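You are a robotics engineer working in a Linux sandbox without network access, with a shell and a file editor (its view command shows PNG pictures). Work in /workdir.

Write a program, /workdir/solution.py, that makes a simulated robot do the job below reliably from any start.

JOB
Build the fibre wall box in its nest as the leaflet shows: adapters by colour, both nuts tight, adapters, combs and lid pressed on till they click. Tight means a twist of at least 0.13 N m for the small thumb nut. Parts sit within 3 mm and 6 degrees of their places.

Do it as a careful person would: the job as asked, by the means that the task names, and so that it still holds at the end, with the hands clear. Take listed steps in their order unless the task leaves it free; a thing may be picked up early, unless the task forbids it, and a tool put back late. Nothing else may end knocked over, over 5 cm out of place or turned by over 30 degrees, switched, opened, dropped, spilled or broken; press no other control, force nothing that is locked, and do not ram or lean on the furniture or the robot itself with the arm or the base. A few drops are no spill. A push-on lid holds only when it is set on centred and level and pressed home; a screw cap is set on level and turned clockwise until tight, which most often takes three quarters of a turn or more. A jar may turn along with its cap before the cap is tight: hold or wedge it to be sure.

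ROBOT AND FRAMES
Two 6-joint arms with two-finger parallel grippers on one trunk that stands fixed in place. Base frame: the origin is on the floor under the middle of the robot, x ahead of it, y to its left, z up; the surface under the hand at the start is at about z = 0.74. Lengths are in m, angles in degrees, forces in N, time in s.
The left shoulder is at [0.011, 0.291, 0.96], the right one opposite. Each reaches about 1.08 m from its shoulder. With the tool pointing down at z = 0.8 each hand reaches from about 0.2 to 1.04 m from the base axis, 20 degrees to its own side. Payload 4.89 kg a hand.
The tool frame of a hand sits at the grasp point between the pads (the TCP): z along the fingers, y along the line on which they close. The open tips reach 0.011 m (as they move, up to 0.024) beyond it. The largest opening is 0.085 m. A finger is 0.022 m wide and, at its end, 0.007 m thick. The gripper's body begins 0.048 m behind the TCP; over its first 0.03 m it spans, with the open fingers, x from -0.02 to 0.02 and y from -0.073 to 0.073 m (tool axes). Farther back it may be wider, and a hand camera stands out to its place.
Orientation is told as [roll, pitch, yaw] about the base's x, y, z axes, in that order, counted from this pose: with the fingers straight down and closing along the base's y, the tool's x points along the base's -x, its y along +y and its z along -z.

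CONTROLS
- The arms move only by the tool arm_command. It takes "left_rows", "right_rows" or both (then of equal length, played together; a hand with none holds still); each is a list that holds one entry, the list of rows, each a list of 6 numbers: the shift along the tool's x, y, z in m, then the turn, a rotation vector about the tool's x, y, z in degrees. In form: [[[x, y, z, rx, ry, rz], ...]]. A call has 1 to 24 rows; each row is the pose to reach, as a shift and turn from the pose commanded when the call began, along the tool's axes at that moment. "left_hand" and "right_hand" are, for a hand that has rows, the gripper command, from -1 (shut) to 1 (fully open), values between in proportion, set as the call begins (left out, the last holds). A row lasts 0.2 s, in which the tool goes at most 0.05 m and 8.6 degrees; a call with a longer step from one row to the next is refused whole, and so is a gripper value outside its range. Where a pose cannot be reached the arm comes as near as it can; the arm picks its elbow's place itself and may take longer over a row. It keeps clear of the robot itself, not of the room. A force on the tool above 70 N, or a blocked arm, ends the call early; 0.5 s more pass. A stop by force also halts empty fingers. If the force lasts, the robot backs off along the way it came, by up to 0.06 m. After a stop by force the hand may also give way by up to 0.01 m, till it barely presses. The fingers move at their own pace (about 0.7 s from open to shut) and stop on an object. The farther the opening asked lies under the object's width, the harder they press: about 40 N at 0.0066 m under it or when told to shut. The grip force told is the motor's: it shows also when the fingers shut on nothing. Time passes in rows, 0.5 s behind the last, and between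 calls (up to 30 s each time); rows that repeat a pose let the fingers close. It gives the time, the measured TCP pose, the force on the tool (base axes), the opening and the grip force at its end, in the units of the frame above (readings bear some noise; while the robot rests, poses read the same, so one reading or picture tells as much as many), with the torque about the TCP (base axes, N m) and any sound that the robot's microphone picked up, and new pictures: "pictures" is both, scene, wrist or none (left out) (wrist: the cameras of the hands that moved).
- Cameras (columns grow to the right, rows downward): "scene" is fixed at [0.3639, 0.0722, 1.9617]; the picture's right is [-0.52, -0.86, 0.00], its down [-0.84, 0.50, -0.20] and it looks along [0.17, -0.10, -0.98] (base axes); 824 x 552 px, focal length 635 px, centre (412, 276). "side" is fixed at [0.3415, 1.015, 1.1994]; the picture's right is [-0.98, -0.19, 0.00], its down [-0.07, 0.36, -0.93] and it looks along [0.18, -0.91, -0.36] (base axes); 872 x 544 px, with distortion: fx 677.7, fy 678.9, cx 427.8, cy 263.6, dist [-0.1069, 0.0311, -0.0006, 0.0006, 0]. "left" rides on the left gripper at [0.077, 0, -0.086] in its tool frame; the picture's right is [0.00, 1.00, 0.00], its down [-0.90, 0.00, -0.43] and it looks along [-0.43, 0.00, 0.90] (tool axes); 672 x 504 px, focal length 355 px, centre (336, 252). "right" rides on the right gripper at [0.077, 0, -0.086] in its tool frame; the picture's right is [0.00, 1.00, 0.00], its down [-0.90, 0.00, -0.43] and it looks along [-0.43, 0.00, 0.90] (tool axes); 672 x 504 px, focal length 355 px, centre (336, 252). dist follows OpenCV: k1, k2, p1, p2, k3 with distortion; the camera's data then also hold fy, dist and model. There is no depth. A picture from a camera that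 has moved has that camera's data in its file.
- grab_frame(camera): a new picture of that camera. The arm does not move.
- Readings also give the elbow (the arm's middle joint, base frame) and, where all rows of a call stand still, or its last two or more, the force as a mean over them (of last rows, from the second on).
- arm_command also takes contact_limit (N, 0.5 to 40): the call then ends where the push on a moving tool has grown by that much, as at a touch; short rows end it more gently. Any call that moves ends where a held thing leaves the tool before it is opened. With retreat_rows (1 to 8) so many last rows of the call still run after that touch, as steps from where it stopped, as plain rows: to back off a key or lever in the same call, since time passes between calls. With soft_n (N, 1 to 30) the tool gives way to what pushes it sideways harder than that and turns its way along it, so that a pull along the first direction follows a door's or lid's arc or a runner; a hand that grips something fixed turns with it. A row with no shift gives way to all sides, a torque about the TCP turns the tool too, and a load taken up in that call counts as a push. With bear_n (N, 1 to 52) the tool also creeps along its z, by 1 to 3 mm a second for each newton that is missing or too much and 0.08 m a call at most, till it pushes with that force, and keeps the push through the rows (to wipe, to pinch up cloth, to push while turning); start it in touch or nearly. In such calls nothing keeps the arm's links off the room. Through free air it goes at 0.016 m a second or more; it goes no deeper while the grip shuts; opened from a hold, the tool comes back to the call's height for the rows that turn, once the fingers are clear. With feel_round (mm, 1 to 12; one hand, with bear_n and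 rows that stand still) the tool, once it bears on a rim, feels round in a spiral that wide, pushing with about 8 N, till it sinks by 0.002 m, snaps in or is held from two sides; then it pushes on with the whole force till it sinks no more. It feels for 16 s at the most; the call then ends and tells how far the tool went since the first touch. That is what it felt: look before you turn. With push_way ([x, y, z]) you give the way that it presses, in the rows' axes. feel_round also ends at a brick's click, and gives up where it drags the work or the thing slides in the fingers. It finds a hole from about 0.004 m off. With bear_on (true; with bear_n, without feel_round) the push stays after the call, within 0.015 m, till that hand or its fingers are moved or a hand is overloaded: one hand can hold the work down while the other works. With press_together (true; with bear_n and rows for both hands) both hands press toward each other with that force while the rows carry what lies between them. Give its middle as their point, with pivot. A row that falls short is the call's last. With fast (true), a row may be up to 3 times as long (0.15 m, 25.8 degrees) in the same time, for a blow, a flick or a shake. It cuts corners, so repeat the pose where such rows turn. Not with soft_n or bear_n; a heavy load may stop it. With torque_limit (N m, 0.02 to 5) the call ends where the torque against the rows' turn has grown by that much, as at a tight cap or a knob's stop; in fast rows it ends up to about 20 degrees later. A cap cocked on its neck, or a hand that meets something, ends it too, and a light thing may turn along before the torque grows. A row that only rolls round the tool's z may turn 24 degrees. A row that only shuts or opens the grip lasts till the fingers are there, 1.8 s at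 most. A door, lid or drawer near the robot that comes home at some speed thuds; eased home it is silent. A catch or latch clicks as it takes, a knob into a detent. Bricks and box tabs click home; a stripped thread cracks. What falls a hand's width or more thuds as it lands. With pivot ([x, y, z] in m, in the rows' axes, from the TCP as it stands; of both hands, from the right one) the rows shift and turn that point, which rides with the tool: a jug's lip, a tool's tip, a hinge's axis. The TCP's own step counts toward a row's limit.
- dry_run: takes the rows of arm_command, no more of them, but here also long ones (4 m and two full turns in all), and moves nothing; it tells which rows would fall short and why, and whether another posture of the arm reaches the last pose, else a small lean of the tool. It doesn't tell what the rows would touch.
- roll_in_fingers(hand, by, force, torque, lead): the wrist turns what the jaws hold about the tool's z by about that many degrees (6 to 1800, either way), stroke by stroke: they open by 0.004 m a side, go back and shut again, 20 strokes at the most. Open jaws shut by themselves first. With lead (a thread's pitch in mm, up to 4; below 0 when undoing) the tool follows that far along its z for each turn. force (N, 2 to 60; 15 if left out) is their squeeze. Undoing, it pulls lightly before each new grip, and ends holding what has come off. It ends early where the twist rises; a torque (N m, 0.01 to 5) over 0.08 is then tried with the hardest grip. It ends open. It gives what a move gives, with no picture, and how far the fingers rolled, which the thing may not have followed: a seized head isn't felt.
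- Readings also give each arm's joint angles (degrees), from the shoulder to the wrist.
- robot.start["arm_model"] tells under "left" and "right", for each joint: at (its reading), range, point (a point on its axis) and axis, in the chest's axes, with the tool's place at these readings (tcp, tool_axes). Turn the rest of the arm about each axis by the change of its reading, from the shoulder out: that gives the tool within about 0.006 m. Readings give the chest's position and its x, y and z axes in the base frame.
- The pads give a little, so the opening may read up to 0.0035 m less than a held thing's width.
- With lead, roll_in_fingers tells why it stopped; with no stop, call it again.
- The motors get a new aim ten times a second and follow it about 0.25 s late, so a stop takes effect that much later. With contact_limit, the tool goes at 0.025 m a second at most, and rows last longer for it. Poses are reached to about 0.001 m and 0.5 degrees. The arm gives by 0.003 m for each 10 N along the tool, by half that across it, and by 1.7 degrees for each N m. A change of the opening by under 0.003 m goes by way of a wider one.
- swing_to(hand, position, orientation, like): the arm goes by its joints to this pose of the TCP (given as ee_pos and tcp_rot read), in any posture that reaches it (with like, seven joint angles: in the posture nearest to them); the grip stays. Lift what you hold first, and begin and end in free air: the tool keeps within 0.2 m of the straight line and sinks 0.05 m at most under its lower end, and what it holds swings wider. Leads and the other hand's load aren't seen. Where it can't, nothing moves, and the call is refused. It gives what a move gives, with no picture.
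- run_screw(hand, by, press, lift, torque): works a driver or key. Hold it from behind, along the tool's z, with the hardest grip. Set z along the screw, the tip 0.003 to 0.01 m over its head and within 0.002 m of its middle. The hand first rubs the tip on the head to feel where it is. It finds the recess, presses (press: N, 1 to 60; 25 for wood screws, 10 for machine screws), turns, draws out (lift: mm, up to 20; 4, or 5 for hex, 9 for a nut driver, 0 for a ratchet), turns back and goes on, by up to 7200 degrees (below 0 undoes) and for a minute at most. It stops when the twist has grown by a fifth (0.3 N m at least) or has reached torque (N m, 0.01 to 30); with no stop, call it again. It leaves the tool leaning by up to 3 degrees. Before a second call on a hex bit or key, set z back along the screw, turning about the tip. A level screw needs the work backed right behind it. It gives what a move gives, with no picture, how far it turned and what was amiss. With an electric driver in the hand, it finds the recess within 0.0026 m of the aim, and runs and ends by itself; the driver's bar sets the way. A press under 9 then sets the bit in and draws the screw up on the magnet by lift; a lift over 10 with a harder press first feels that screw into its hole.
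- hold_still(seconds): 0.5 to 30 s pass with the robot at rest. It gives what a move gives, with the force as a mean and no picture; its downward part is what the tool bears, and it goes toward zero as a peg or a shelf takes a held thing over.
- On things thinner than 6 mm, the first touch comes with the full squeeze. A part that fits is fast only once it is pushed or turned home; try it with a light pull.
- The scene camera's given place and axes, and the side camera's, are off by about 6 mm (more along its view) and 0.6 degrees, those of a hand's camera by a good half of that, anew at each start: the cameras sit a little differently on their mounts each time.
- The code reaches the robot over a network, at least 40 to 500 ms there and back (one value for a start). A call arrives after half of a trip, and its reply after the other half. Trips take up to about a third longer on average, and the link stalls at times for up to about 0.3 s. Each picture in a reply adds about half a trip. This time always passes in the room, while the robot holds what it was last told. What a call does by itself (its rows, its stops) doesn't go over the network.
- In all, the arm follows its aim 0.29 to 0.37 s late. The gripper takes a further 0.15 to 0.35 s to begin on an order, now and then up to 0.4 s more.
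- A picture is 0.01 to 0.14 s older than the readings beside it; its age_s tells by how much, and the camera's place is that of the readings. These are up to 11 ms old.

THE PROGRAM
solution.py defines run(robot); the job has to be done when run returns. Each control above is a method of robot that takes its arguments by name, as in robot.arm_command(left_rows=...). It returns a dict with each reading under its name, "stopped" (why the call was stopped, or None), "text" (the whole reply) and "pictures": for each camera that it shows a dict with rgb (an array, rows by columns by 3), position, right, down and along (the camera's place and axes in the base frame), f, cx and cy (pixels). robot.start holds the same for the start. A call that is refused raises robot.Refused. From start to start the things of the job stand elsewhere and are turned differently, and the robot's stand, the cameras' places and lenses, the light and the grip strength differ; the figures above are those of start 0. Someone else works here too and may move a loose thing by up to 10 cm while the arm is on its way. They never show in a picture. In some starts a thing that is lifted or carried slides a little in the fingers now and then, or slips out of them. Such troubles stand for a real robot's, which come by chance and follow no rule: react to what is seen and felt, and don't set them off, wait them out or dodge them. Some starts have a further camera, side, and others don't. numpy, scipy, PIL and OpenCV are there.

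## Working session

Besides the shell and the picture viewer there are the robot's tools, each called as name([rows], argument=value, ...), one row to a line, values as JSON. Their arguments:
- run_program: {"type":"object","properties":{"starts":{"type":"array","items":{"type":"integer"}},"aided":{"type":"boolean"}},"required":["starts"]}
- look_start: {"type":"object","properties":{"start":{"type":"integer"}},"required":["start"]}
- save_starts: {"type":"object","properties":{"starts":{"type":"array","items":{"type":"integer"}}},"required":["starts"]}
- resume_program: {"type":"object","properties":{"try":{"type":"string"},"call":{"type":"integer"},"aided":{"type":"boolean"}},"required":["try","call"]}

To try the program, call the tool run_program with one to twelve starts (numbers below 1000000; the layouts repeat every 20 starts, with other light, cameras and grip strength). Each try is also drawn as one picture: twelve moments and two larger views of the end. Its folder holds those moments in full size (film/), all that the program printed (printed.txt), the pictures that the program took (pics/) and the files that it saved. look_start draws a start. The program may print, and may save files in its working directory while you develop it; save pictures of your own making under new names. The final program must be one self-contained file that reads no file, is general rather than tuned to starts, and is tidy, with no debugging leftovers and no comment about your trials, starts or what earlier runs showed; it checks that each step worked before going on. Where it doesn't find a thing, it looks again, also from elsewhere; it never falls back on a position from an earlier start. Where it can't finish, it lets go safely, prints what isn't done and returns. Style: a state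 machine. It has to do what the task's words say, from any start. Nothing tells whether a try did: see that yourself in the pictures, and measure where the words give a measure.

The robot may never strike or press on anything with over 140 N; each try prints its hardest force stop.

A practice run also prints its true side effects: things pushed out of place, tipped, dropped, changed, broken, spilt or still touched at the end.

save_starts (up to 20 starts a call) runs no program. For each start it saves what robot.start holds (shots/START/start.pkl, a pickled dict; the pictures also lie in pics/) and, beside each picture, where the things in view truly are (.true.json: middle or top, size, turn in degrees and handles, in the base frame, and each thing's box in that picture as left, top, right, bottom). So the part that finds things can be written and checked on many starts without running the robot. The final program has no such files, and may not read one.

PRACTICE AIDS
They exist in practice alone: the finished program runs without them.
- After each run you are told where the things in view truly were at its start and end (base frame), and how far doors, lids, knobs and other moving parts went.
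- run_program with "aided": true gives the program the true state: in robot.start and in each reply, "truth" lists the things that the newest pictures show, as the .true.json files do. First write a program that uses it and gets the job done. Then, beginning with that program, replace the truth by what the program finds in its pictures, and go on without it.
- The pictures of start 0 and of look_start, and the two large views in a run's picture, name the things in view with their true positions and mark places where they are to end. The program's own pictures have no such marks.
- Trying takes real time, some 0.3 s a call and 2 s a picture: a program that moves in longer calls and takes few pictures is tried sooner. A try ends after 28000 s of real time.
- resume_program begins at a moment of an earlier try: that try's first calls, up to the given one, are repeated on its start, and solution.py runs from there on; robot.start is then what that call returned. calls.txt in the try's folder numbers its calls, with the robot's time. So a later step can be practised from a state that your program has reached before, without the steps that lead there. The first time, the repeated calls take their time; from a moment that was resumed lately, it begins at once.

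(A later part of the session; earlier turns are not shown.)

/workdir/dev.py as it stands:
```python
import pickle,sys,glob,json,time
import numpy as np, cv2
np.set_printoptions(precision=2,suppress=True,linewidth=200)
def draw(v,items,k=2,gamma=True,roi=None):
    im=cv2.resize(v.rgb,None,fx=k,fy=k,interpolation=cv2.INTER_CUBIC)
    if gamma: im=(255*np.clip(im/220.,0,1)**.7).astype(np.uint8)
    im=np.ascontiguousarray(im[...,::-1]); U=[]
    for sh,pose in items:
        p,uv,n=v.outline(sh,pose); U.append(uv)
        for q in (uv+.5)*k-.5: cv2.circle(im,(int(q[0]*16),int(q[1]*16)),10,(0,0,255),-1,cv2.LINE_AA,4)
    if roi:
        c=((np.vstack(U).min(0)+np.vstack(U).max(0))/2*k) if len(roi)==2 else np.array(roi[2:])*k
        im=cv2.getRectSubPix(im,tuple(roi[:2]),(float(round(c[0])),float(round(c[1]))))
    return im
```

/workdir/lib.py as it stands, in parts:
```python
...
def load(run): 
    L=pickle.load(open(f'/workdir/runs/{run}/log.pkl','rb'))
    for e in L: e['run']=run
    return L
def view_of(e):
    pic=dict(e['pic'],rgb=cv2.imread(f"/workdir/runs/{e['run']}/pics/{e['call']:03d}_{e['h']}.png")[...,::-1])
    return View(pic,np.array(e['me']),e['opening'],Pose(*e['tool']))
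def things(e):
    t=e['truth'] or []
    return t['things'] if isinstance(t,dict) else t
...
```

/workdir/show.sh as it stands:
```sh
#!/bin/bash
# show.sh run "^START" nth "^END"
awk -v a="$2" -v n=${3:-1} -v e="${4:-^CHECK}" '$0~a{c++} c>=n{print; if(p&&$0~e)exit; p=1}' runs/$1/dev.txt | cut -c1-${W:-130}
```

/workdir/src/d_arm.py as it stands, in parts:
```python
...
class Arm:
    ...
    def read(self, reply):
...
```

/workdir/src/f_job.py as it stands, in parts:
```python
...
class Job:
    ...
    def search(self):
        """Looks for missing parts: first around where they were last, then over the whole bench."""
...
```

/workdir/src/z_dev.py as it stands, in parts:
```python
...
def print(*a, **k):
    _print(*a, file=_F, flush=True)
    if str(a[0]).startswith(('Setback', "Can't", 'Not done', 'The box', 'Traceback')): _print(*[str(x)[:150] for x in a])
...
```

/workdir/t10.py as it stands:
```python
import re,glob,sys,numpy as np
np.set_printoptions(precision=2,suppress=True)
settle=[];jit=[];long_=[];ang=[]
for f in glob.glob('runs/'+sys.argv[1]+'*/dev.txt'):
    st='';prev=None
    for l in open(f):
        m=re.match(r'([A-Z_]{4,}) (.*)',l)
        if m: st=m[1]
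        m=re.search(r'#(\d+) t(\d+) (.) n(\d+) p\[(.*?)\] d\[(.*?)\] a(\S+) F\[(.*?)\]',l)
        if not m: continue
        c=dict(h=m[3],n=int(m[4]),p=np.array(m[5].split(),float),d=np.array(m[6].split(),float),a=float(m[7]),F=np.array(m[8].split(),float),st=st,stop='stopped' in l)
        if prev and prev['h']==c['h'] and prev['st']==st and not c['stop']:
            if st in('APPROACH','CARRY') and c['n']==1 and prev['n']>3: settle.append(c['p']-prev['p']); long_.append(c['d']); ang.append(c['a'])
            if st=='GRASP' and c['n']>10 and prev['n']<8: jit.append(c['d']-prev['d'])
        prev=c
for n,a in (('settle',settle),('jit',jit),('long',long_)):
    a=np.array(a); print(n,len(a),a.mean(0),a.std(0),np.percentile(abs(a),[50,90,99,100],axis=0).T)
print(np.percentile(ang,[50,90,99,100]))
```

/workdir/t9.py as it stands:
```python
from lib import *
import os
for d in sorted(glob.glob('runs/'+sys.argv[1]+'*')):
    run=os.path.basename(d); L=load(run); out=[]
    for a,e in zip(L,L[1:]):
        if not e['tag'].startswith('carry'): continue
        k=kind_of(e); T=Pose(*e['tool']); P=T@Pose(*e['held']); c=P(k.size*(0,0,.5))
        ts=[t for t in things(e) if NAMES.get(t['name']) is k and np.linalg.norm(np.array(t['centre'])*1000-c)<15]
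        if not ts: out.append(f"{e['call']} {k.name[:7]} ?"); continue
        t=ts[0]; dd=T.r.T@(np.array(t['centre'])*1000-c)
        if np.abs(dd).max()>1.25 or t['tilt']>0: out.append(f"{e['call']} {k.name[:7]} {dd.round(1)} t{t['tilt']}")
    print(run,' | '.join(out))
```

```bash
cd /workdir; python3 - <<'E'
import re
s=open('lib.py').read()
s=s.replace("""    for e in L: e['run']=run
""","""    F=sorted(f for f in glob.glob(f'/workdir/runs/{run}/pics/*.png') if '/000_' not in f)
    F.sort(key=lambda f:int(f.split('/')[-1].split('_')[0]))
    assert len(F)==len(L),(len(F),len(L))
    for e,f in zip(L,F): e['run']=run; e['file']=f
""").replace("""cv2.imread(f"/workdir/runs/{e['run']}/pics/{e['call']:03d}_{e['h']}.png")""","cv2.imread(e['file'])")
open('lib.py','w').write(s)
E
for n in 2 4 6 7; do grep -h "#$n t" runs/012*/dev.txt | sed 's/.*d\[\(.*\)\] a.*/[\1]/' | tr '\n' ' '; echo; done; python3 t11.py 012
```

```text
[-0.8 -2.2 -0.2] [ 0.3 -0.5 -0.1] [-0.2  0.3  0.7] [-0.7  0.8 -0.9] [ 2.1 -1.9  1. ] [-0.7  1.2  1. ] [ 1.  -2.9  1.1] [1.  0.3 0.1] [-0.7 -0.6  0.6] [ 0.  -0.4 -0.4] [0.8 0.  0. ] [-0.2 -0.2 -0.1] 
[-0.2  1.3 -0.3] [-0.6 -1.7  0.5] [ 0.1 -0.2 -0.6] [ 0.7 -1.3  0.5] [ 0.6  0.1 -0.4] [ 0.6 -2.4  0.1] [-1.2  1.1 -1.9] [-0.2 -0.7  0.2] [ 1.7 -0.4 -0.1] [ 0.  -0.5 -0.2] [-0.8 -0.5  0.9] [ 0.3  0.4 -0.3] 
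[ 4.6  1.8 -1.1] [ 0.7  0.7 -0.3] [ 0.3 -0.7 -0.7] [0.6 0.  2.5] [-0.4 -0.3 -0.4] [1.4 1.1 2.4] [-1.9 -1.2 -0.8] [-0.4 -0.7 -0.5] [0.  0.4 0.1] [-0.1 -0.7 -0.5] [ 1.7  0.1 -0.6] [0.6 1.1 1. ] 
[-3.6 -2.3  0.1] [ 0.6  0.3 -0.6] [ 0.3  0.  -0.7] [0.2 0.2 0.7] [-0.5 -0.5  0.3] [-2.1 -0.3 -0.2] [-2.7  3.   0.6] [-0.8  0.4  0.7] [0.1 1.2 1. ] [-0.4  0.6  0.1] [-1.1 -0.6 -0.4] [ 0.6 -0.4 -0.2] 
012_start25 134 green adapter [-0.8 -1.  -1. ] [(np.float64(-1.0), 0.66), (np.float64(-1.0), 0.67), (np.float64(0.6), 0.33), (np.float64(-4.3), 0.31), (np.float64(1.8), 0.37)]
012_start25 161 thumb nut [0.9 1.1 1.1] [(np.float64(1.1), 0.8), (np.float64(1.0), 0.77), (np.float64(1.1), 0.81), (np.float64(-1.8), 0.19), (np.float64(3.9), 0.25)]
012_start25 301 spool [-0.4 -0.6 -1. ] [(np.float64(-0.5), 0.62), (np.float64(-1.0), 0.63), (np.float64(0.0), 0.52), (np.float64(-2.1), 0.27), (np.float64(2.7), 0.14)]
012_start26 57 grommet [-0.2 -1.5 -1.5] [(np.float64(-1.5), 0.62), (np.float64(-1.5), 0.62), (np.float64(1.4), 0.32), (np.float64(-1.5), 0.61), (np.float64(2.0), 0.28)]
012_start26 81 grommet [ 1.7  1.7 -0.3] [(np.float64(1.5), 0.49), (np.float64(-0.3), 0.85), (np.float64(2.8), 0.34), (np.float64(-0.3), 0.85), (np.float64(4.7), 0.17)]
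012_start26 121 grommet [-1.1 -1.2 -1.2] [(np.float64(-1.2), 0.86), (np.float64(-1.2), 0.86), (np.float64(-1.2), 0.86), (np.float64(-4.4), 0.45), (np.float64(0.9), 0.35)]
012_start26 206 thumb nut [-1.1 -1.5 -1.5] [(np.float64(-1.5), 0.81), (np.float64(-1.5), 0.81), (np.float64(-0.5), 0.43), (np.float64(-4.2), 0.3), (np.float64(1.8), 0.26)]
012_start26 255 thumb nut [-0.7 -0.9 -0.9] [(np.float64(-0.9), 0.75), (np.float64(-1.0), 0.72), (np.float64(-0.2), 0.54), (np.float64(-3.6), 0.25), (np.float64(2.8), 0.27)]
012_start26 304 splitter [-0.8 -1.  -1. ] [(np.float64(-1.0), 0.78), (np.float64(-1.1), 0.76), (np.float64(-0.3), 0.75), (np.float64(-2.8), 0.53), (np.float64(3.0), 0.58)]
012_start26 346 cassette [-1.4 -1.6 -1.6] [(np.float64(-1.6), 0.98), (np.float64(-2.5), 0.76), (np.float64(0.4), 0.75), (np.float64(-4.5), 0.74), (np.float64(2.0), 0.75)]
012_start28 139 thumb nut [-0.2 -0.2 -0.9] [(np.float64(-0.2), 0.45), (np.float64(-0.9), 0.53), (np.float64(0.7), 0.44), (np.float64(-2.8), 0.32), (np.float64(2.9), 0.27)]
012_start29 92 blue adapter [-0.4 -0.9 -0.9] [(np.float64(-0.9), 0.74), (np.float64(-0.9), 0.72), (np.float64(0.8), 0.38), (np.float64(-4.5), 0.38), (np.float64(2.3), 0.23)]
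012_start29 204 thumb nut [-1.  -1.1 -1.4] [(np.float64(-1.0), 0.51), (np.float64(-1.4), 0.54), (np.float64(-0.6), 0.46), (np.float64(-4.5), 0.24), (np.float64(1.7), 0.33)]
012_start29 393 cassette cover [-0.7 -1.  -1. ] [(np.float64(-1.0), 0.77), (np.float64(-1.0), 0.76), (np.float64(-0.6), 0.6), (np.float64(-2.1), 0.51), (np.float64(2.7), 0.5)]
012_start30 46 grommet [-0.9 -1.  -1. ] [(np.float64(-1.0), 0.9), (np.float64(-1.0), 0.91), (np.float64(-1.0), 0.9), (np.float64(-4.3), 0.44), (np.float64(1.5), 0.43)]
012_start30 151 thumb nut [-0.4 -0.4 -0.9] [(np.float64(-0.9), 0.49), (np.float64(-0.9), 0.5), (np.float64(0.7), 0.33), (np.float64(-3.4), 0.25), (np.float64(2.2), 0.22)]
012_start32 46 grommet [-0.7 -1.1 -1.1] [(np.float64(-1.1), 0.87), (np.float64(-1.1), 0.87), (np.float64(0.6), 0.38), (np.float64(-4.6), 0.51), (np.float64(1.1), 0.33)]
012_start32 58 grommet [-0.4 -1.  -1. ] [(np.float64(-1.0), 0.85), (np.float64(-1.0), 0.85), (np.float64(0.9), 0.4), (np.float64(-4.3), 0.46), (np.float64(1.1), 0.4)]
012_start32 84 grommet [-0.5 -0.9 -0.9] [(np.float64(-0.9), 0.87), (np.float64(-0.9), 0.86), (np.float64(-0.7), 0.67), (np.float64(-4.5), 0.47), (np.float64(1.8), 0.38)]
012_start32 124 green adapter [-0.9 -1.1 -1. ] [(np.float64(-1.0), 0.94), (np.float64(-1.3), 0.87), (np.float64(0.4), 0.58), (np.float64(-4.0), 0.41), (np.float64(2.5), 0.36)]
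012_start32 171 clamp bar [-0.9 -0.9 -0.9] [(np.float64(-0.9), 0.75), (np.float64(-0.9), 0.76), (np.float64(-0.9), 0.75), (np.float64(-3.8), 0.43), (np.float64(2.7), 0.47)]
012_start32 282 splitter [-0.6 -0.6 -0.9] [(np.float64(-0.9), 0.47), (np.float64(-1.0), 0.46), (np.float64(-0.0), 0.3), (np.float64(-2.8), 0.17), (np.float64(3.0), 0.25)]
012_start33 204 thumb nut [-1.1 -1.2 -1.2] [(np.float64(-1.2), 0.83), (np.float64(-1.3), 0.83), (np.float64(-1.1), 0.69), (np.float64(-4.0), 0.27), (np.float64(1.3), 0.38)]
012_start33 277 spool [-1.  -1.2 -1.8] [(np.float64(-1.1), 0.67), (np.float64(-1.8), 0.7), (np.float64(-0.7), 0.67), (np.float64(-2.6), 0.36), (np.float64(1.8), 0.27)]
012_start34 123 green adapter [-0.5 -1.  -1. ] [(np.float64(-1.0), 0.71), (np.float64(-1.0), 0.7), (np.float64(-0.2), 0.45), (np.float64(-4.2), 0.25), (np.float64(1.9), 0.32)]
grommet 27 [-0.11, -0.32, -0.44] [0.57, 0.64, 0.48]
blue adapter 24 [-0.04, -0.28, -0.3] [0.33, 0.38, 0.37]
green adapter 24 [-0.21, -0.39, -0.38] [0.41, 0.44, 0.44]
clamp bar 14 [-0.11, -0.21, -0.24] [0.41, 0.44, 0.44]
thumb nut 25 [-0.09, -0.3, -0.39] [0.53, 0.54, 0.59]
splitter 12 [0.1, -0.13, -0.1] [0.48, 0.39, 0.49]
spool 24 [-0.15, -0.22, -0.23] [0.44, 0.46, 0.53]
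cassette 12 [-0.19, -0.14, -0.14] [0.44, 0.51, 0.51]
comb 24 [-0.11, -0.21, -0.21] [0.41, 0.35, 0.35]
cassette cover 12 [-0.06, -0.32, -0.29] [0.39, 0.29, 0.34]
```

```bash
cd /workdir; for s in 21 22 25 26 27 28 29 30 31 32 33 34; do echo -n "$s "; python3 t10.py 012_start$s | grep -E "^(jit|long)" | sed 's/\[\[.*//' | awk -F'[][]' '{printf "%s %s   ", $1, $4}'; echo; done; ./show.sh 012_start26 "^INSERT grommet 2" 1 "^RECOVER" | cut -c1-100 | head -30
```

```text
21 jit 18  0.75 0.79 0.6    long 35  1.23 1.33 1.18   
22 jit 23  0.59 0.67 0.74   long 40  0.91 1.09 1.1    
25 jit 24  0.5  0.62 0.64   long 42  0.63 0.56 0.65   
26 jit 21  0.72 0.78 0.82   long 37  0.8  0.94 0.87   
27 jit 21  0.64 0.74 0.7    long 35  0.77 0.76 0.68   
28 jit 19  0.94 0.92 1.03   long 36  1.28 1.39 1.36   
29 jit 22  1.19 0.96 0.98   long 39  1.42 1.23 1.47   
30 jit 20  0.75 0.64 0.82   long 37  1.03 0.78 0.97   
31 jit 19  0.85 0.69 0.68   long 34  0.85 0.96 0.82   
32 jit 22  0.44 0.43 0.35   long 39  0.6  0.59 0.6    
33 jit 21  0.59 0.63 0.67   long 38  0.77 0.86 0.88   
34 jit 22  0.71 0.9  0.63   long 38  0.72 1.11 0.86   
INSERT grommet 2
   #85 t200 r n1 p[664.2 121.8 794. ] d[ 0.3  1.7 17.5] a0.2 F[ 0.7  0.8 -0.7] T0.01 w13.4 g32   
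   #86 t202 r n13 p[664.2 121.9 789.3] d[ 0.3  1.8 12.8] a0.2 F[ 0.3 -0.1  1.4] T0.02 w13.4 g32   st
   #87 t203 r n2 p[664.8 121.1 794.6] d[ 0.9  1.  18.1] a0.2 F[-1.   0.1 -0.2] T-0.01 w13.4 g32   
   #88 t204 r n1 p[665.7 121.  794.6] d[ 1.8  0.9 18.1] a0.2 F[-0.1  0.1  0. ] T0.00 w13.4 g32   
   #89 t206 r n13 p[665.1 121.6 789.6] d[ 1.2  1.5 13.1] a0.2 F[0.3 0.1 0.9] T-0.01 w13.4 g32   stop
   #90 t207 r n2 p[664.9 121.3 794. ] d[ 1.   1.2 17.5] a0.2 F[-0.1 -0.6  0.1] T-0.02 w13.4 g32   
   #91 t208 r n1 p[664.2 120.4 794.2] d[ 0.3  0.3 17.7] a0.2 F[-0.5 -0.2 -1.1] T0.01 w13.4 g32   
   #92 t210 r n13 p[664.1 120.6 789.3] d[ 0.2  0.5 12.8] a0.2 F[-0.3  0.4  1.2] T0.02 w13.4 g32   st
   #93 t211 r n2 p[664.1 120.6 794.7] d[ 0.2  0.5 18.2] a0.2 F[-0.2  0.4  0.4] T-0.02 w13.4 g31   
   #94 t212 r n1 p[665.1 120.7 793.9] d[ 1.2  0.6 17.4] a0.2 F[-0.5  0.3 -0.4] T0.03 w13.4 g32   
   #95 t214 r n13 p[665.3 121.1 789.5] d[ 1.4  1.  13. ] a0.2 F[0.9 0.3 1.4] T0.00 w13.4 g32   stopp
   #96 t216 r n2 p[664.9 120.6 794.3] d[ 1.   0.5 17.8] a0.2 F[-0.7 -0.6  0.4] T-0.05 w13.4 g32   
   #97 t217 r n1 p[663.6 122.5 794.5] d[-0.3  2.4 18. ] a0.2 F[0.6 0.3 0.1] T0.00 w13.4 g32   
   #98 t219 r n13 p[663.8 122.  789.4] d[-0.1  1.9 12.9] a0.2 F[-0.7 -0.3  1.3] T0.00 w13.4 g32   st
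   #99 t220 r n2 p[663.6 121.9 794. ] d[-0.3  1.8 17.5] a0.2 F[-0.1 -0.2  0.5] T-0.01 w13.4 g32   
   #100 t221 r n1 p[666.4 121.  794.1] d[ 2.5  0.9 17.6] a0.1 F[-0.6  0.7 -0.4] T0.01 w13.4 g32   
   #101 t223 r n13 p[666.2 121.1 789.1] d[ 2.3  1.  12.6] a0.2 F[0.  0.5 1.6] T0.00 w13.4 g32   stop
   #102 t224 r n2 p[666.2 121.5 794.2] d[ 2.3  1.4 17.7] a0.2 F[ 0.3 -0.5 -0.1] T0.02 w12.7 g32   
   #103 t225 r n1 p[663.4 121.6 794.4] d[-0.5  1.5 17.9] a0.2 F[0.6 1.2 0.2] T-0.01 w12.7 g32   
   #104 t227 r n13 p[663.3 122.  789.5] d[-0.6  1.9 13. ] a0.2 F[ 0.5 -0.8  1.8] T0.02 w12.7 g32   s
   #105 t228 r n2 p[664.3 121.1 793.9] d[ 0.4  1.  17.4] a0.2 F[-0.7 -0.2  0.5] T0.00 w12.7 g32   
   #106 t229 r n1 p[664.4 122.6 794.2] d[ 0.5  2.5 17.7] a0.2 F[-1.8 -1.7  0.6] T-0.02 w12.7 g32   
   #107 t231 r n13 p[664.3 122.4 794.1] d[ 0.4  2.3 17.6] a0.1 F[-0.4 -1.1  1.6] T0.00 w12.7 g32   s
   #108 t232 r n1 p[664.4 122.6 794.1] d[ 0.5  2.5 17.6] a0.2 F[-2.6 -2.8  0.8] T-0.04 w12.7 g32   
   #109 t233 r n1 p[664.5 120.8 794.2] d[ 0.6  0.7 17.7] a0.1 F[-1.2 -0.1 -0.2] T-0.02 w12.7 g32   
   #110 t235 r n13 p[664.7 120.9 793.2] d[ 0.8  0.8 16.7] a0.2 F[ 0.2 -0.8  1.1] T0.02 w12.7 g32   s
   #111 t236 r n1 p[664.6 119.7 794. ] d[ 0.7 -0.4 17.5] a0.1 F[-1.2 -0.3 -0.9] T0.01 w12.7 g32   
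Setback in INSERT: grommet 2 does not go into its seat
RECOVER grommet 2
```

```bash
cd /workdir; python3 t9.py 012; python3 t9.py 009; for d in runs/012* runs/009*; do echo -n "$(grep -c snap $d/dev.txt) "; done
```

```text
012_start21 64 grommet [-0.4  0.7 -1.3] t1 | 80 blue ad [-0.  -0.3 -0.6] t1 | 94 blue ad [ 0.6 -0.2  0.4] t1 | 295 spool [ 0.9 -0.3  0.1] t1 | 368 lid ?
012_start22 432 lid ?
012_start25 84 grommet [ 0.9 -0.3 -0.9] t1 | 228 thumb n [0.6 0.3 0.2] t1 | 364 comb [0.7 0.1 0.1] t1 | 401 cassett [ 0.3  0.3 -0.4] t1 | 414 lid ? | 426 lid ?
012_start26 84 grommet [-1.6 -0.  -0.2] t2 | 123 grommet [ 1.  -0.5  0.4] t1 | 348 cassett [1.6 0.4 0.4] t0 | 361 comb [-0.  -0.   0.3] t1 | 411 lid ?
012_start27 50 grommet [ 1.  -0.  -0.3] t2 | 79 blue ad [-0.1  0.4  0.4] t1 | 384 lid ?
012_start28 75 blue ad [-0.   0.  -0.7] t1 | 128 clamp b [-0.9  0.5  0.1] t1 | 338 cassett [-0.1 -0.6 -1.3] t0 | 352 lid ? | 364 lid ?
012_start29 68 grommet [ 0. -0.  0.] t1 | 156 thumb n [ 0.5 -0.1  0.1] t1 | 266 splitte [0.7 0.4 2.1] t0 | 419 lid ?
012_start30 48 grommet [ 1.3  0.2 -0.2] t2 | 252 splitte [ 0.3  0.5 -0.5] t1 | 373 lid ?
012_start31 50 grommet [ 0.1 -0.2 -0.9] t1 | 144 clamp b [-0.   0.2  2.9] t0 | 376 lid ?
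012_start32 60 grommet [ 1.4  0.4 -0.3] t1 | 87 grommet [ 0.9  0.1 -1. ] t3 | 113 blue ad [0.7 0.1 0.2] t1 | 126 green a [ 0.4  0.2 -0.1] t1 | 186 thumb n [ 1.3 -0.1  0.2] t0 | 390 lid ?
012_start33 49 grommet [ 0.8  0.2 -0.3] t1 | 101 green a [ 1.5  0.  -0.1] t1 | 206 thumb n [ 1.3 -0.2 -0.3] t0 | 388 lid ?
012_start34 50 grommet [ 0.5  0.  -0.2] t1 | 73 grommet [-0.8  0.6 -0.6] t1 | 112 green a [0.4 0.2 0.8] t1 | 379 lid ? | 391 lid ?
009_start0 50 grommet [ 1.  -0.4 -0.3] t1 | 125 green a [ 0.7 -0.1  0.4] t1 | 463 lid ?
009_start21 52 grommet [ 0.2  0.6 -1. ] t1 | 84 grommet [-0.1  0.  -1. ] t1
009_start23 56 grommet [0.2 0.3 0.1] t2 | 90 grommet [ 0.6 -0.3  0.1] t1 | 500 cassett [0.3 0.5 0.4] t1 | 521 lid ?
009_start24 53 grommet [ 0.4  0.7 -0.6] t1 | 444 comb [ 0.2 -0.   0. ] t1 | 510 lid ?
7 8 7 7 7 7 7 7 7 7 7 7     grep: runs/009_start0/dev.txt: No such file or directory
grep: runs/009_start21/dev.txt: No such file or directory
grep: runs/009_start23/dev.txt: No such file or directory
grep: runs/009_start24/dev.txt: No such file or directory
```

```bash
cd /workdir; grep -n -B3 snap runs/012_start22/dev.txt | grep -E "snap|^[0-9]+.[A-Z]" | cut -c1-150; python3 -c "
from lib import *
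L=load('012_start25')
for e in L[-4:]:
    print(e['tag'],[t for t in things(e) if 'lid' in t['name'] or 'box' in t['name']])
" | cut -c1-900; cat runs/012_start22/printed.txt | cut -c1-200
```

```text
150-INSERT blue adapter 1
152:   #90 t204 r n11 p[747.2  32.2 781.7] d[0.3 0.3 0.3] a0.2 F[-0.4  1.1  4.6] T0.00 w27.2 g29  snap 
203-INSERT blue adapter 2
205:   #113 t251 r n11 p[746.7   8.5 780.4] d[-0.2 -0.   0.1] a0.2 F[-1.8 -0.3  6.2] T0.02 w27.1 g29  snap 
234-INSERT green adapter 1
236:   #126 t276 r n11 p[746.8 -15.7 781.2] d[-0.1  0.4 -0.1] a0.2 F[-0.8 -0.   3.9] T-0.02 w27.3 g30  snap 
265-INSERT green adapter 2
267:   #139 t301 r n11 p[746.9 -39.8 782.2] d[-0.   0.   0.2] a0.3 F[-1.7 -0.1  6.3] T-0.03 w27.3 g30  snap 
656-INSERT comb 1
658:   #383 t875 l n9 p[833.   73.7 794.6] d[0.4 0.2 0.3] a0.2 F[-1.5  0.4  5.6] T0.02 w24.1 g30  snap 
659-PRESS comb 1
660-RELEASE comb 1
662:   #385 t877 l n1 p[832.7  73.7 793.9] d[ 0.1  0.2 -0.4] a0.3 F[-0.1  0.1  0.6] T0.02 w33.3 g0 33.1 snap 
688-INSERT comb 2
690:   #397 t905 r n9 p[833.3  17.7 796.3] d[0.4 0.9 0.1] a0.2 F[-1.5 -0.4  4.4] T0.01 w24.0 g30  snap 
763-PRESS lid
766:   #437 t998 l n4 p[797.4  43.9 821.1] d[ 1.5 -0.2  0.2] a0.3 F[-6.6  2.8 20.8] T-0.04 w28.1 g30  snap 
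approach lid []
grasp lid []
carry lid []
check lid []
Setback in CARRY: stopped in row 14 (left hand): the held thing left the tool; the commanded pose is now the measured one
The box is built.
```

```bash
cd /workdir; sed -n 648,668p runs/012_start22/dev.txt | cut -c1-130; sed -n 763,775p runs/012_start22/dev.txt | cut -c1-130; python3 -c "
from lib import *
L=load('012_start25')
e=L[-3]; print(e['truth'])
" | cut -c1-1500
```

```text
   #379 t867 l n1 p[639.9 -62.7 766.1] d[-0.5  1.2 -1.1] a0.2 F[-0.2 -0.  -0. ] T0.04 w24.1 g30 0  
     fit grasp d[0.1 0.1 0. ] a0.0 s0.96
     fit slide_seen d[0. 0. 0.] a0.0 s0.96
  held [ 0.3  0.  26.2] 0.0 0.0
CARRY comb 1
   #380 t870 l n11 p[833.3  72.7 809.3] d[ 0.7 -0.8 -1. ] a0.3 F[ 0.2 -0.3 -0.2] T0.02 w24.1 g29   
   #381 t871 l n1 p[833.2  72.5 809.4] d[ 0.6 -1.  -0.9] a0.3 F[ 0.1  0.3 -0.3] T0.02 w24.1 g30   
     fit slide_seen d[-0.1 -0.  -0. ] a0.0 s0.95
INSERT comb 1
   #382 t872 l n1 p[833.7  73.2 802.9] d[ 1.1 -0.3  8.6] a0.4 F[-0.1  0.5 -0.4] T0.01 w24.1 g30   
   #383 t875 l n9 p[833.   73.7 794.6] d[0.4 0.2 0.3] a0.2 F[-1.5  0.4  5.6] T0.02 w24.1 g30  snap 
PRESS comb 1
RELEASE comb 1
   #384 t876 l n1 p[833.   73.7 794.8] d[0.4 0.2 0.5] a0.3 F[0.1 0.1 2.4] T-0.02 w24.1 g30  pop 
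   #385 t877 l n1 p[832.7  73.7 793.9] d[ 0.1  0.2 -0.4] a0.3 F[-0.1  0.1  0.6] T0.02 w33.3 g0 33.1 snap 
   #386 t879 l n3 p[833.3  75.  845.5] d[ 0.7  1.5 51.2] a0.3 F[ 0.  -0.1 -0.2] T0.03 w33.3 g0   
CHECK comb 1
   #387 t880 l n1 p[833.2  74.9 845.5] d[0.6 1.4 0.9] a0.3 F[-0.   0.1  0.2] T0.03 w85.1 g0 85.2  
     fit check d[0.  0.5 0. ] a0.1 s0.94
APPROACH comb 2
   #388 t885 l n16 p[ 438.4  430.3 1017.9] d[-1.6  0.3 -2.1] a0.3 F[-0.5 -0.1  0.5] T0.00 w85.1 g0 85.2  
PRESS lid
   #435 t995 l n4 p[797.5  44.1 822.2] d[1.6 0.  1.3] a0.1 F[-3.1  1.3 10.5] T-0.07 w28.1 g30   
   #436 t997 l n4 p[797.6  44.  822.2] d[ 1.7 -0.1  1.3] a0.2 F[-4.5  1.9 16.3] T-0.09 w28.1 g29   
   #437 t998 l n4 p[797.4  43.9 821.1] d[ 1.5 -0.2  0.2] a0.3 F[-6.6  2.8 20.8] T-0.04 w28.1 g30  snap 
RELEASE lid
   #438 t1000 l n3 p[797.5  43.8 821.2] d[ 1.6 -0.3  0.3] a0.3 F[ 0.5 -0.6 -0.7] T0.00 w28.1 g30   
   #439 t1001 l n1 p[797.6  43.8 821.2] d[ 1.7 -0.3  0.3] a0.3 F[-0.   0.1  0.2] T0.00 w37.3 g0 37.1  
   #440 t1003 l n5 p[798.2  43.4 931.3] d[  2.3  -0.7 110.4] a0.3 F[0.  0.7 0.7] T0.01 w37.3 g0   
CHECK lid
   #441 t1005 l n1 p[798.1  43.3 931.2] d[ 2.2 -0.8  0.1] a0.3 F[ 0.  -0.   0.1] T-0.02 w85.2 g0 85.2  
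     fit check d[ 0.5 -0.6  0. ] a0.1 s0.96
LEAVE 
   #442 t1009 l n16 p[ 440.9  429.9 1017.3] d[ 0.9 -0.1 -2.7] a0.4 F[-0.3 -0.3  0. ] T0.01 w85.2 g0 85.2  
[{'name': 'cable grommet', 'centre': [0.714, 0.038, 0.757], 'size': [0.022, 0.013, 0.014], 'yaw': 90.0, 'tilt': 0, 'foot_top_z': [0.75, 0.764]}, {'name': 'cable grommet', 'centre': [0.714, 0.072, 0.757], 'size': [0.022, 0.013, 0.014], 'yaw': 90.0, 'tilt': 0, 'foot_top_z': [0.75, 0.764]}, {'name': 'fibre spool', 'centre': [0.834, 0.068, 0.757], 'size': [0.044, 0.044, 0.014], 'yaw': 47.0, 'tilt': 0, 'foot_top_z': [0.75, 0.764]}, {'name': 'fibre spool', 'centre': [0.834, -0.077, 0.757], 'size': [0.044, 0.044, 0.014], 'yaw': -74.0, 'tilt': 0, 'foot_top_z': [0.75, 0.764]}, {'name': 'splitter module', 'centre': [0.833, -0.005, 0.756], 'size': [0.08, 0.02, 0.013], 'yaw': 90.0, 'tilt': 0, 'foot_top_z': [0.75, 0.763]}, {'name': 'cable clamp bar', 'centre': [0.747, 0.055, 0.76], 'size': [0.074, 0.016, 0.008], 'yaw': 90.0, 'tilt': 0, 'foot_top_z': [0.756, 0.764]}, {'name': 'white splice cassette', 'centre': [0.833, -0.004, 0.769], 'size': [0.17, 0.056, 0.009], 'yaw': 90.0, 'tilt': 0, 'foot_top_z': [0.765, 0.774]}, {'name': 'cassette cover', 'centre': [0.833, -0.004, 0.778], 'size': [0.17, 0.056, 0.009], 'yaw': -90.0, 'tilt': 0, 'foot_top_z': [0.774, 0.783]}, {'name': 'blue adapter', 'centre': [0.747, -0.016, 0.761], 'size': [0.022, 0.027, 0.009], 'yaw': -91.0, 'tilt': 0, 'foot_top_z': [0.756, 0.765]}, {'name': 'blue adapter', 'centre': [0.747, -0.04, 0.761], 'size': [0.022, 0.027, 0.009], 'yaw': -90.0, 'tilt': 0, 'foot_top_z': [0.756, 0.765]}, {'name': 'green adapter', 'centre': [0.747,
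```

```bash
cd /workdir; grep -h '#' runs/012*/dev.txt | sed 's/.* g[0-9]* *//; s/^[0-9.]* *//; s/stopped in row.*//' | sort | uniq -c | sort -rn | head -20; grep -l -E " pop|thud" runs/*/printed.txt runs/*/dev.txt; grep -h -B1 -A2 -E " pop" runs/009*/printed.txt runs/00[67]*/printed.txt | cut -c1-140 | head -30
```

```text
   4708 
     85 snap 
     15 rew by the amount asked; the commanded pose is 
      7 rew by the amount asked; the commanded pose is n
      2 rew by the amount asked; the commanded pose is
      2 pop 
      1 #295 t657 tighten 0.18 True the twist at the wrist rose to the torque asked for 26.0 None [698.1 133.5 789.9]
      1 #273 t653 tighten 0.18 True the twist at the wrist rose to the torque asked for 8.0 None [596.7 132.8 791.5]
      1 #266 t587 tighten 0.18 True the twist at the wrist rose to the torque asked for 27.0 None [747.4  83.8 791.8]
      1 #256 t598 tighten 0.18 True the twist at the wrist rose to the torque asked for 8.0 None [697.   83.6 792.2]
      1 #256 t578 tighten 0.18 True the twist at the wrist rose to the torque asked for 8.0 None [697.   33.5 791.6]
      1 #255 t575 tighten 0.18 True the twist at the wrist rose to the torque asked for 9.0 None [746.1 134.2 791.9]
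      1 #246 t536 tighten 0.18 True the twist at the wrist rose to the torque asked for 26.0 None [697.   75.4 791.3]
      1 #246 t531 tighten 0.18 True the twist at the wrist rose to the torque asked for 10.0 None [646.5  83.4 791.1]
      1 #244 t579 tighten 0.18 True the twist at the wrist rose to the torque asked for 18.0 None [697.  133.5 792.4]
      1 #244 t557 tighten 0.18 True the twist at the wrist rose to the torque asked for 16.0 None [747.5  83.1 791.3]
      1 #243 t552 tighten 0.18 True the twist at the wrist rose to the torque asked for 8.0 None [696.8 133.4 790.5]
      1 #240 t549 tighten 0.18 True the twist at the wrist rose to the torque asked for 26.0 None [697.  132.9 791.6]
      1 #235 t547 tighten 0.18 True the twist at the wrist rose to the torque asked for 39.0 None [647.4  82.7 792. ]
      1 #224 t528 tighten 0.18 True the twist at the wrist rose to the torque asked for 8.0 None [597.4  74.4 792. ]
runs/012_start22/dev.txt
runs/012_start28/dev.txt
```

```bash
cd /workdir; for s in 21 22 25 26; do grep -A2 -E "^INSERT comb|^RELEASE comb" runs/012_start$s/dev.txt | grep -E "#" | cut -c1-125 | awk 'NR%4!=1'; echo; done
```

```text
   #330 t704 r n9 p[734.8  23.7 796. ] d[0.5 0.8 0.1] a0.1 F[ 0.5 -1.8  5.1] T0.02 w24.1 g26  snap 
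   #331 t705 r n1 p[734.6  23.8 796.1] d[0.3 0.9 0.2] a0.2 F[ 0.3  0.  -0.4] T-0.02 w24.1 g25   
   #332 t707 r n1 p[734.6  23.8 796.1] d[0.3 0.9 0.2] a0.2 F[0.  0.  0.3] T0.03 w33.2 g0 33.1  
   #343 t730 r n9 p[733.9 -33.  796.4] d[0.4 0.1 0.1] a0.1 F[-0.9  1.1  4.5] T-0.14 w24.0 g25  snap 
   #344 t730 r n1 p[734.1 -33.  796.4] d[0.6 0.1 0.1] a0.2 F[0.5 0.9 0. ] T-0.10 w24.0 g25   
   #345 t732 r n1 p[733.4 -33.  796.4] d[-0.1  0.1  0.1] a0.2 F[0.4 0.1 0.2] T-0.01 w32.9 g0 33.0  

   #383 t875 l n9 p[833.   73.7 794.6] d[0.4 0.2 0.3] a0.2 F[-1.5  0.4  5.6] T0.02 w24.1 g30  snap 
   #384 t876 l n1 p[833.   73.7 794.8] d[0.4 0.2 0.5] a0.3 F[0.1 0.1 2.4] T-0.02 w24.1 g30  pop 
   #385 t877 l n1 p[832.7  73.7 793.9] d[ 0.1  0.2 -0.4] a0.3 F[-0.1  0.1  0.6] T0.02 w33.3 g0 33.1 snap 
   #397 t905 r n9 p[833.3  17.7 796.3] d[0.4 0.9 0.1] a0.2 F[-1.5 -0.4  4.4] T0.01 w24.0 g30  snap 
   #398 t906 r n1 p[832.9  16.8 796.3] d[0.  0.  0.1] a0.2 F[ 0.2 -0.5 -0.4] T0.00 w24.0 g30   
   #399 t908 r n1 p[832.9  16.8 796.3] d[0.  0.  0.1] a0.2 F[0. 0. 0.] T0.00 w33.0 g0 33.0  

   #366 t830 r n9 p[834.   23.6 794.7] d[ 0.7  0.2 -0.3] a0.3 F[-0.4 -0.4  4. ] T-0.01 w24.1 g31  snap 
   #367 t831 r n1 p[833.9  23.5 794.8] d[ 0.6  0.1 -0.2] a0.3 F[0.2 0.1 0.9] T0.01 w24.1 g32   
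   #368 t832 r n1 p[833.9  23.5 794.8] d[ 0.6  0.1 -0.2] a0.3 F[-0.1 -0.1  0.4] T0.00 w33.3 g0 33.1  
   #379 t854 r n9 p[832.7 -32.4 795.6] d[ 0.2  0.1 -0. ] a0.2 F[-0.9 -0.7  4.1] T-0.01 w24.0 g32  snap 
   #380 t855 r n1 p[832.7 -32.4 795.6] d[ 0.2  0.1 -0. ] a0.1 F[ 0.5 -0.5  0.7] T0.01 w24.0 g32   
   #381 t857 r n1 p[832.7 -32.4 795.6] d[ 0.2  0.1 -0. ] a0.1 F[ 0.  -0.1  0.1] T-0.01 w33.2 g0 33.0  

   #363 t805 r n9 p[783.1  73.6 795.5] d[0.2 0.2 0.1] a0.2 F[ 1.6 -0.4  3.4] T-0.03 w23.9 g32  snap 
   #364 t806 r n1 p[783.2  73.6 795.5] d[0.3 0.2 0.1] a0.1 F[0.7 1.1 0.5] T-0.03 w23.9 g32   
   #365 t808 r n1 p[783.1  73.6 795.5] d[0.2 0.2 0.1] a0.1 F[ 0.2 -0.  -0.1] T0.01 w33.2 g0 32.900000000000006  
   #376 t832 r n9 p[784.1  17.3 796.4] d[-0.1 -0.1 -0.2] a0.2 F[-0.  -0.5  3.3] T-0.01 w23.9 g32  snap 
   #377 t833 r n1 p[784.1  17.3 796.5] d[-0.1 -0.1 -0.1] a0.2 F[-0.9 -0.1  0.1] T-0.03 w23.9 g32   
   #378 t834 r n1 p[784.1  17.3 796.5] d[-0.1 -0.1 -0.1] a0.2 F[ 0.1 -0.  -0. ] T0.00 w33.1 g0 32.900000000000006  
```

```bash
cd /workdir; grep -B6 -A8 -E " pop|thud" runs/012_start28/dev.txt | cut -c1-200; grep -E "thud" runs/012*/dev.txt | head; grep -n '"pop"\|pop' runs/012_start28/printed.txt | head -3
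```

```text
     fit slide_seen d[-0. -0. -0.] a0.0 s0.99
INSERT comb 1
   #313 t718 r n1 p[732.8  22.6 804.3] d[ 0.7 -0.2  9.7] a0.4 F[ 1.1 -0.7 -0.6] T-0.03 w23.9 g27   
   #314 t721 r n9 p[732.2  22.  794.6] d[ 0.1 -0.8  0. ] a0.5 F[ 1.1 -0.5  5.8] T-0.03 w23.9 g27  snap 
PRESS comb 1
RELEASE comb 1
   #315 t722 r n1 p[731.6  21.6 794.7] d[-0.5 -1.2  0.1] a0.5 F[2.1 0.8 2.7] T-0.01 w23.9 g28  pop 
   #316 t723 r n1 p[731.6  21.7 793.5] d[-0.5 -1.1 -1.1] a0.3 F[ 0.7 -0.   1.1] T0.03 w33.1 g0 32.900000000000006  
   #317 t725 r n3 p[732.3  21.3 843.6] d[ 0.2 -1.5 49. ] a0.3 F[ 0.3 -0.6  0. ] T0.01 w33.1 g0   
CHECK comb 1
   #318 t726 r n1 p[732.3  21.3 843.4] d[ 0.2 -1.5 -1.2] a0.3 F[0. 0. 0.] T-0.04 w85.3 g0 85.2  
     fit check d[-0.8 -0.9  0. ] a0.2 s0.98
APPROACH comb 2
   #319 t730 r n13 p[ 614.4 -336.8  818. ] d[-1.6  0.2  0.7] a0.2 F[ 0.3 -1.5 -0.3] T-0.01 w85.3 g0 85.2  
   #320 t731 r n1 p[ 614.6 -336.5  818.1] d[-1.4  0.5  0.8] a0.2 F[-0.2 -0.1  0.1] T0.02 w85.3 g0   
```

```bash
cd /workdir; python3 - <<'E'
import glob,re
for f in sorted(glob.glob('runs/012*/dev.txt')):
    T=open(f).read(); out=[]
    for m in re.finditer(r'SCREW thumb.*?RELEASE',T,re.S):
        s=m[0]; n=len(re.findall(r' 13\.5 ',s)); row=re.search(r'stopped in row (\d+)',s); r=re.search(r'asked for (\S+)',s)
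        out.append((n,row and row[1],r[1]))
    print(f[5:16],out)
E
./show.sh 012_start33 "^SCREW thumb nut 1" 1 "^CHECK" | tail -14 | cut -c1-150
```

```text
012_start21 [(9, '2', '40.0'), (9, '3', '10.0')]
012_start22 [(8, '12', '17.0'), (9, '2', '9.0')]
012_start25 [(9, '2', '9.0'), (8, '12', '27.0')]
012_start26 [(8, '12', '26.0'), (8, '12', '26.0')]
012_start27 [(8, '12', '29.0'), (9, '2', '8.0')]
012_start28 [(8, '12', '36.0'), (9, '2', '39.0')]
012_start29 [(8, '12', '26.0'), (8, '12', '16.0')]
012_start30 [(8, '12', '36.0'), (8, '12', '26.0')]
012_start31 [(8, '12', '8.0'), (8, '12', '8.0')]
012_start32 [(8, '12', '8.0'), (8, '12', '8.0')]
012_start33 [(9, '3', '8.0'), (8, '12', '18.0')]
012_start34 [(8, '12', '8.0'), (9, '3', '8.0')]
   #187 t427 r n12 p[697.6  75.7 792. ] d[ 0.4  0.4 -0.1] a106.7 F[ 0.8 -0.4 -0.2] T0.02 w17.1 g13   
   #188 t428 r n1 p[697.6  75.7 792. ] d[ 0.4  0.4 -0.1] a106.8 F[-0.  -0.1  0.1] T0.03 w22.9 g0 23.0  
   #189 t431 r n12 p[697.1  75.2 791.6] d[-0.1 -0.1 -0.5] a163.1 F[-0.4 -0.1 -1. ] T-0.02 w22.9 g0   
   #190 t433 r n1 p[697.1  75.2 791.7] d[-0.1 -0.1 -0.4] a163.1 F[ 0.2 -0.2  0.2] T0.00 w17.3 g12 13.5  
   #191 t434 r n12 p[697.3  75.5 791.6] d[ 0.1  0.2 -0.5] a151.7 F[-0.4 -1.1  0. ] T-0.05 w17.8 g13   stopped in row 3 (right hand
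   #192 t436 r n1 p[697.3  75.5 791.6] d[ 0.1  0.2 -0.5] a154.0 F[-0.1  0.1  0.1] T0.00 w22.8 g0 23.0  
   #193 t438 r n6 p[696.6  74.5 792.2] d[-0.6 -0.8  0.1] a30.6 F[-0.1  0.4  0. ] T-0.01 w22.8 g0   
   #194 t451 tighten 0.18 True the twist at the wrist rose to the torque asked for 8.0 None [696.5  74.9 792.2]
thumb nut 1: tightened to 0.18 N m
RELEASE thumb nut 1
   #195 t452 r n1 p[696.5  74.9 792.2] d[-0.7 -0.4  0.1] a9.8 F[ 0.  -0.2  0.1] T0.01 w26.4 g0   
   #196 t454 r n1 p[696.5  74.9 792.2] d[-0.7 -0.4  0.1] a9.8 F[-0.1  0.1 -0.1] T0.01 w36.3 g0 35.4  
   #197 t455 r n3 p[696.6  74.3 843.4] d[-0.6 -1.  51.3] a9.8 F[0.  0.3 1. ] T-0.01 w36.3 g0   
CHECK thumb nut 1
```

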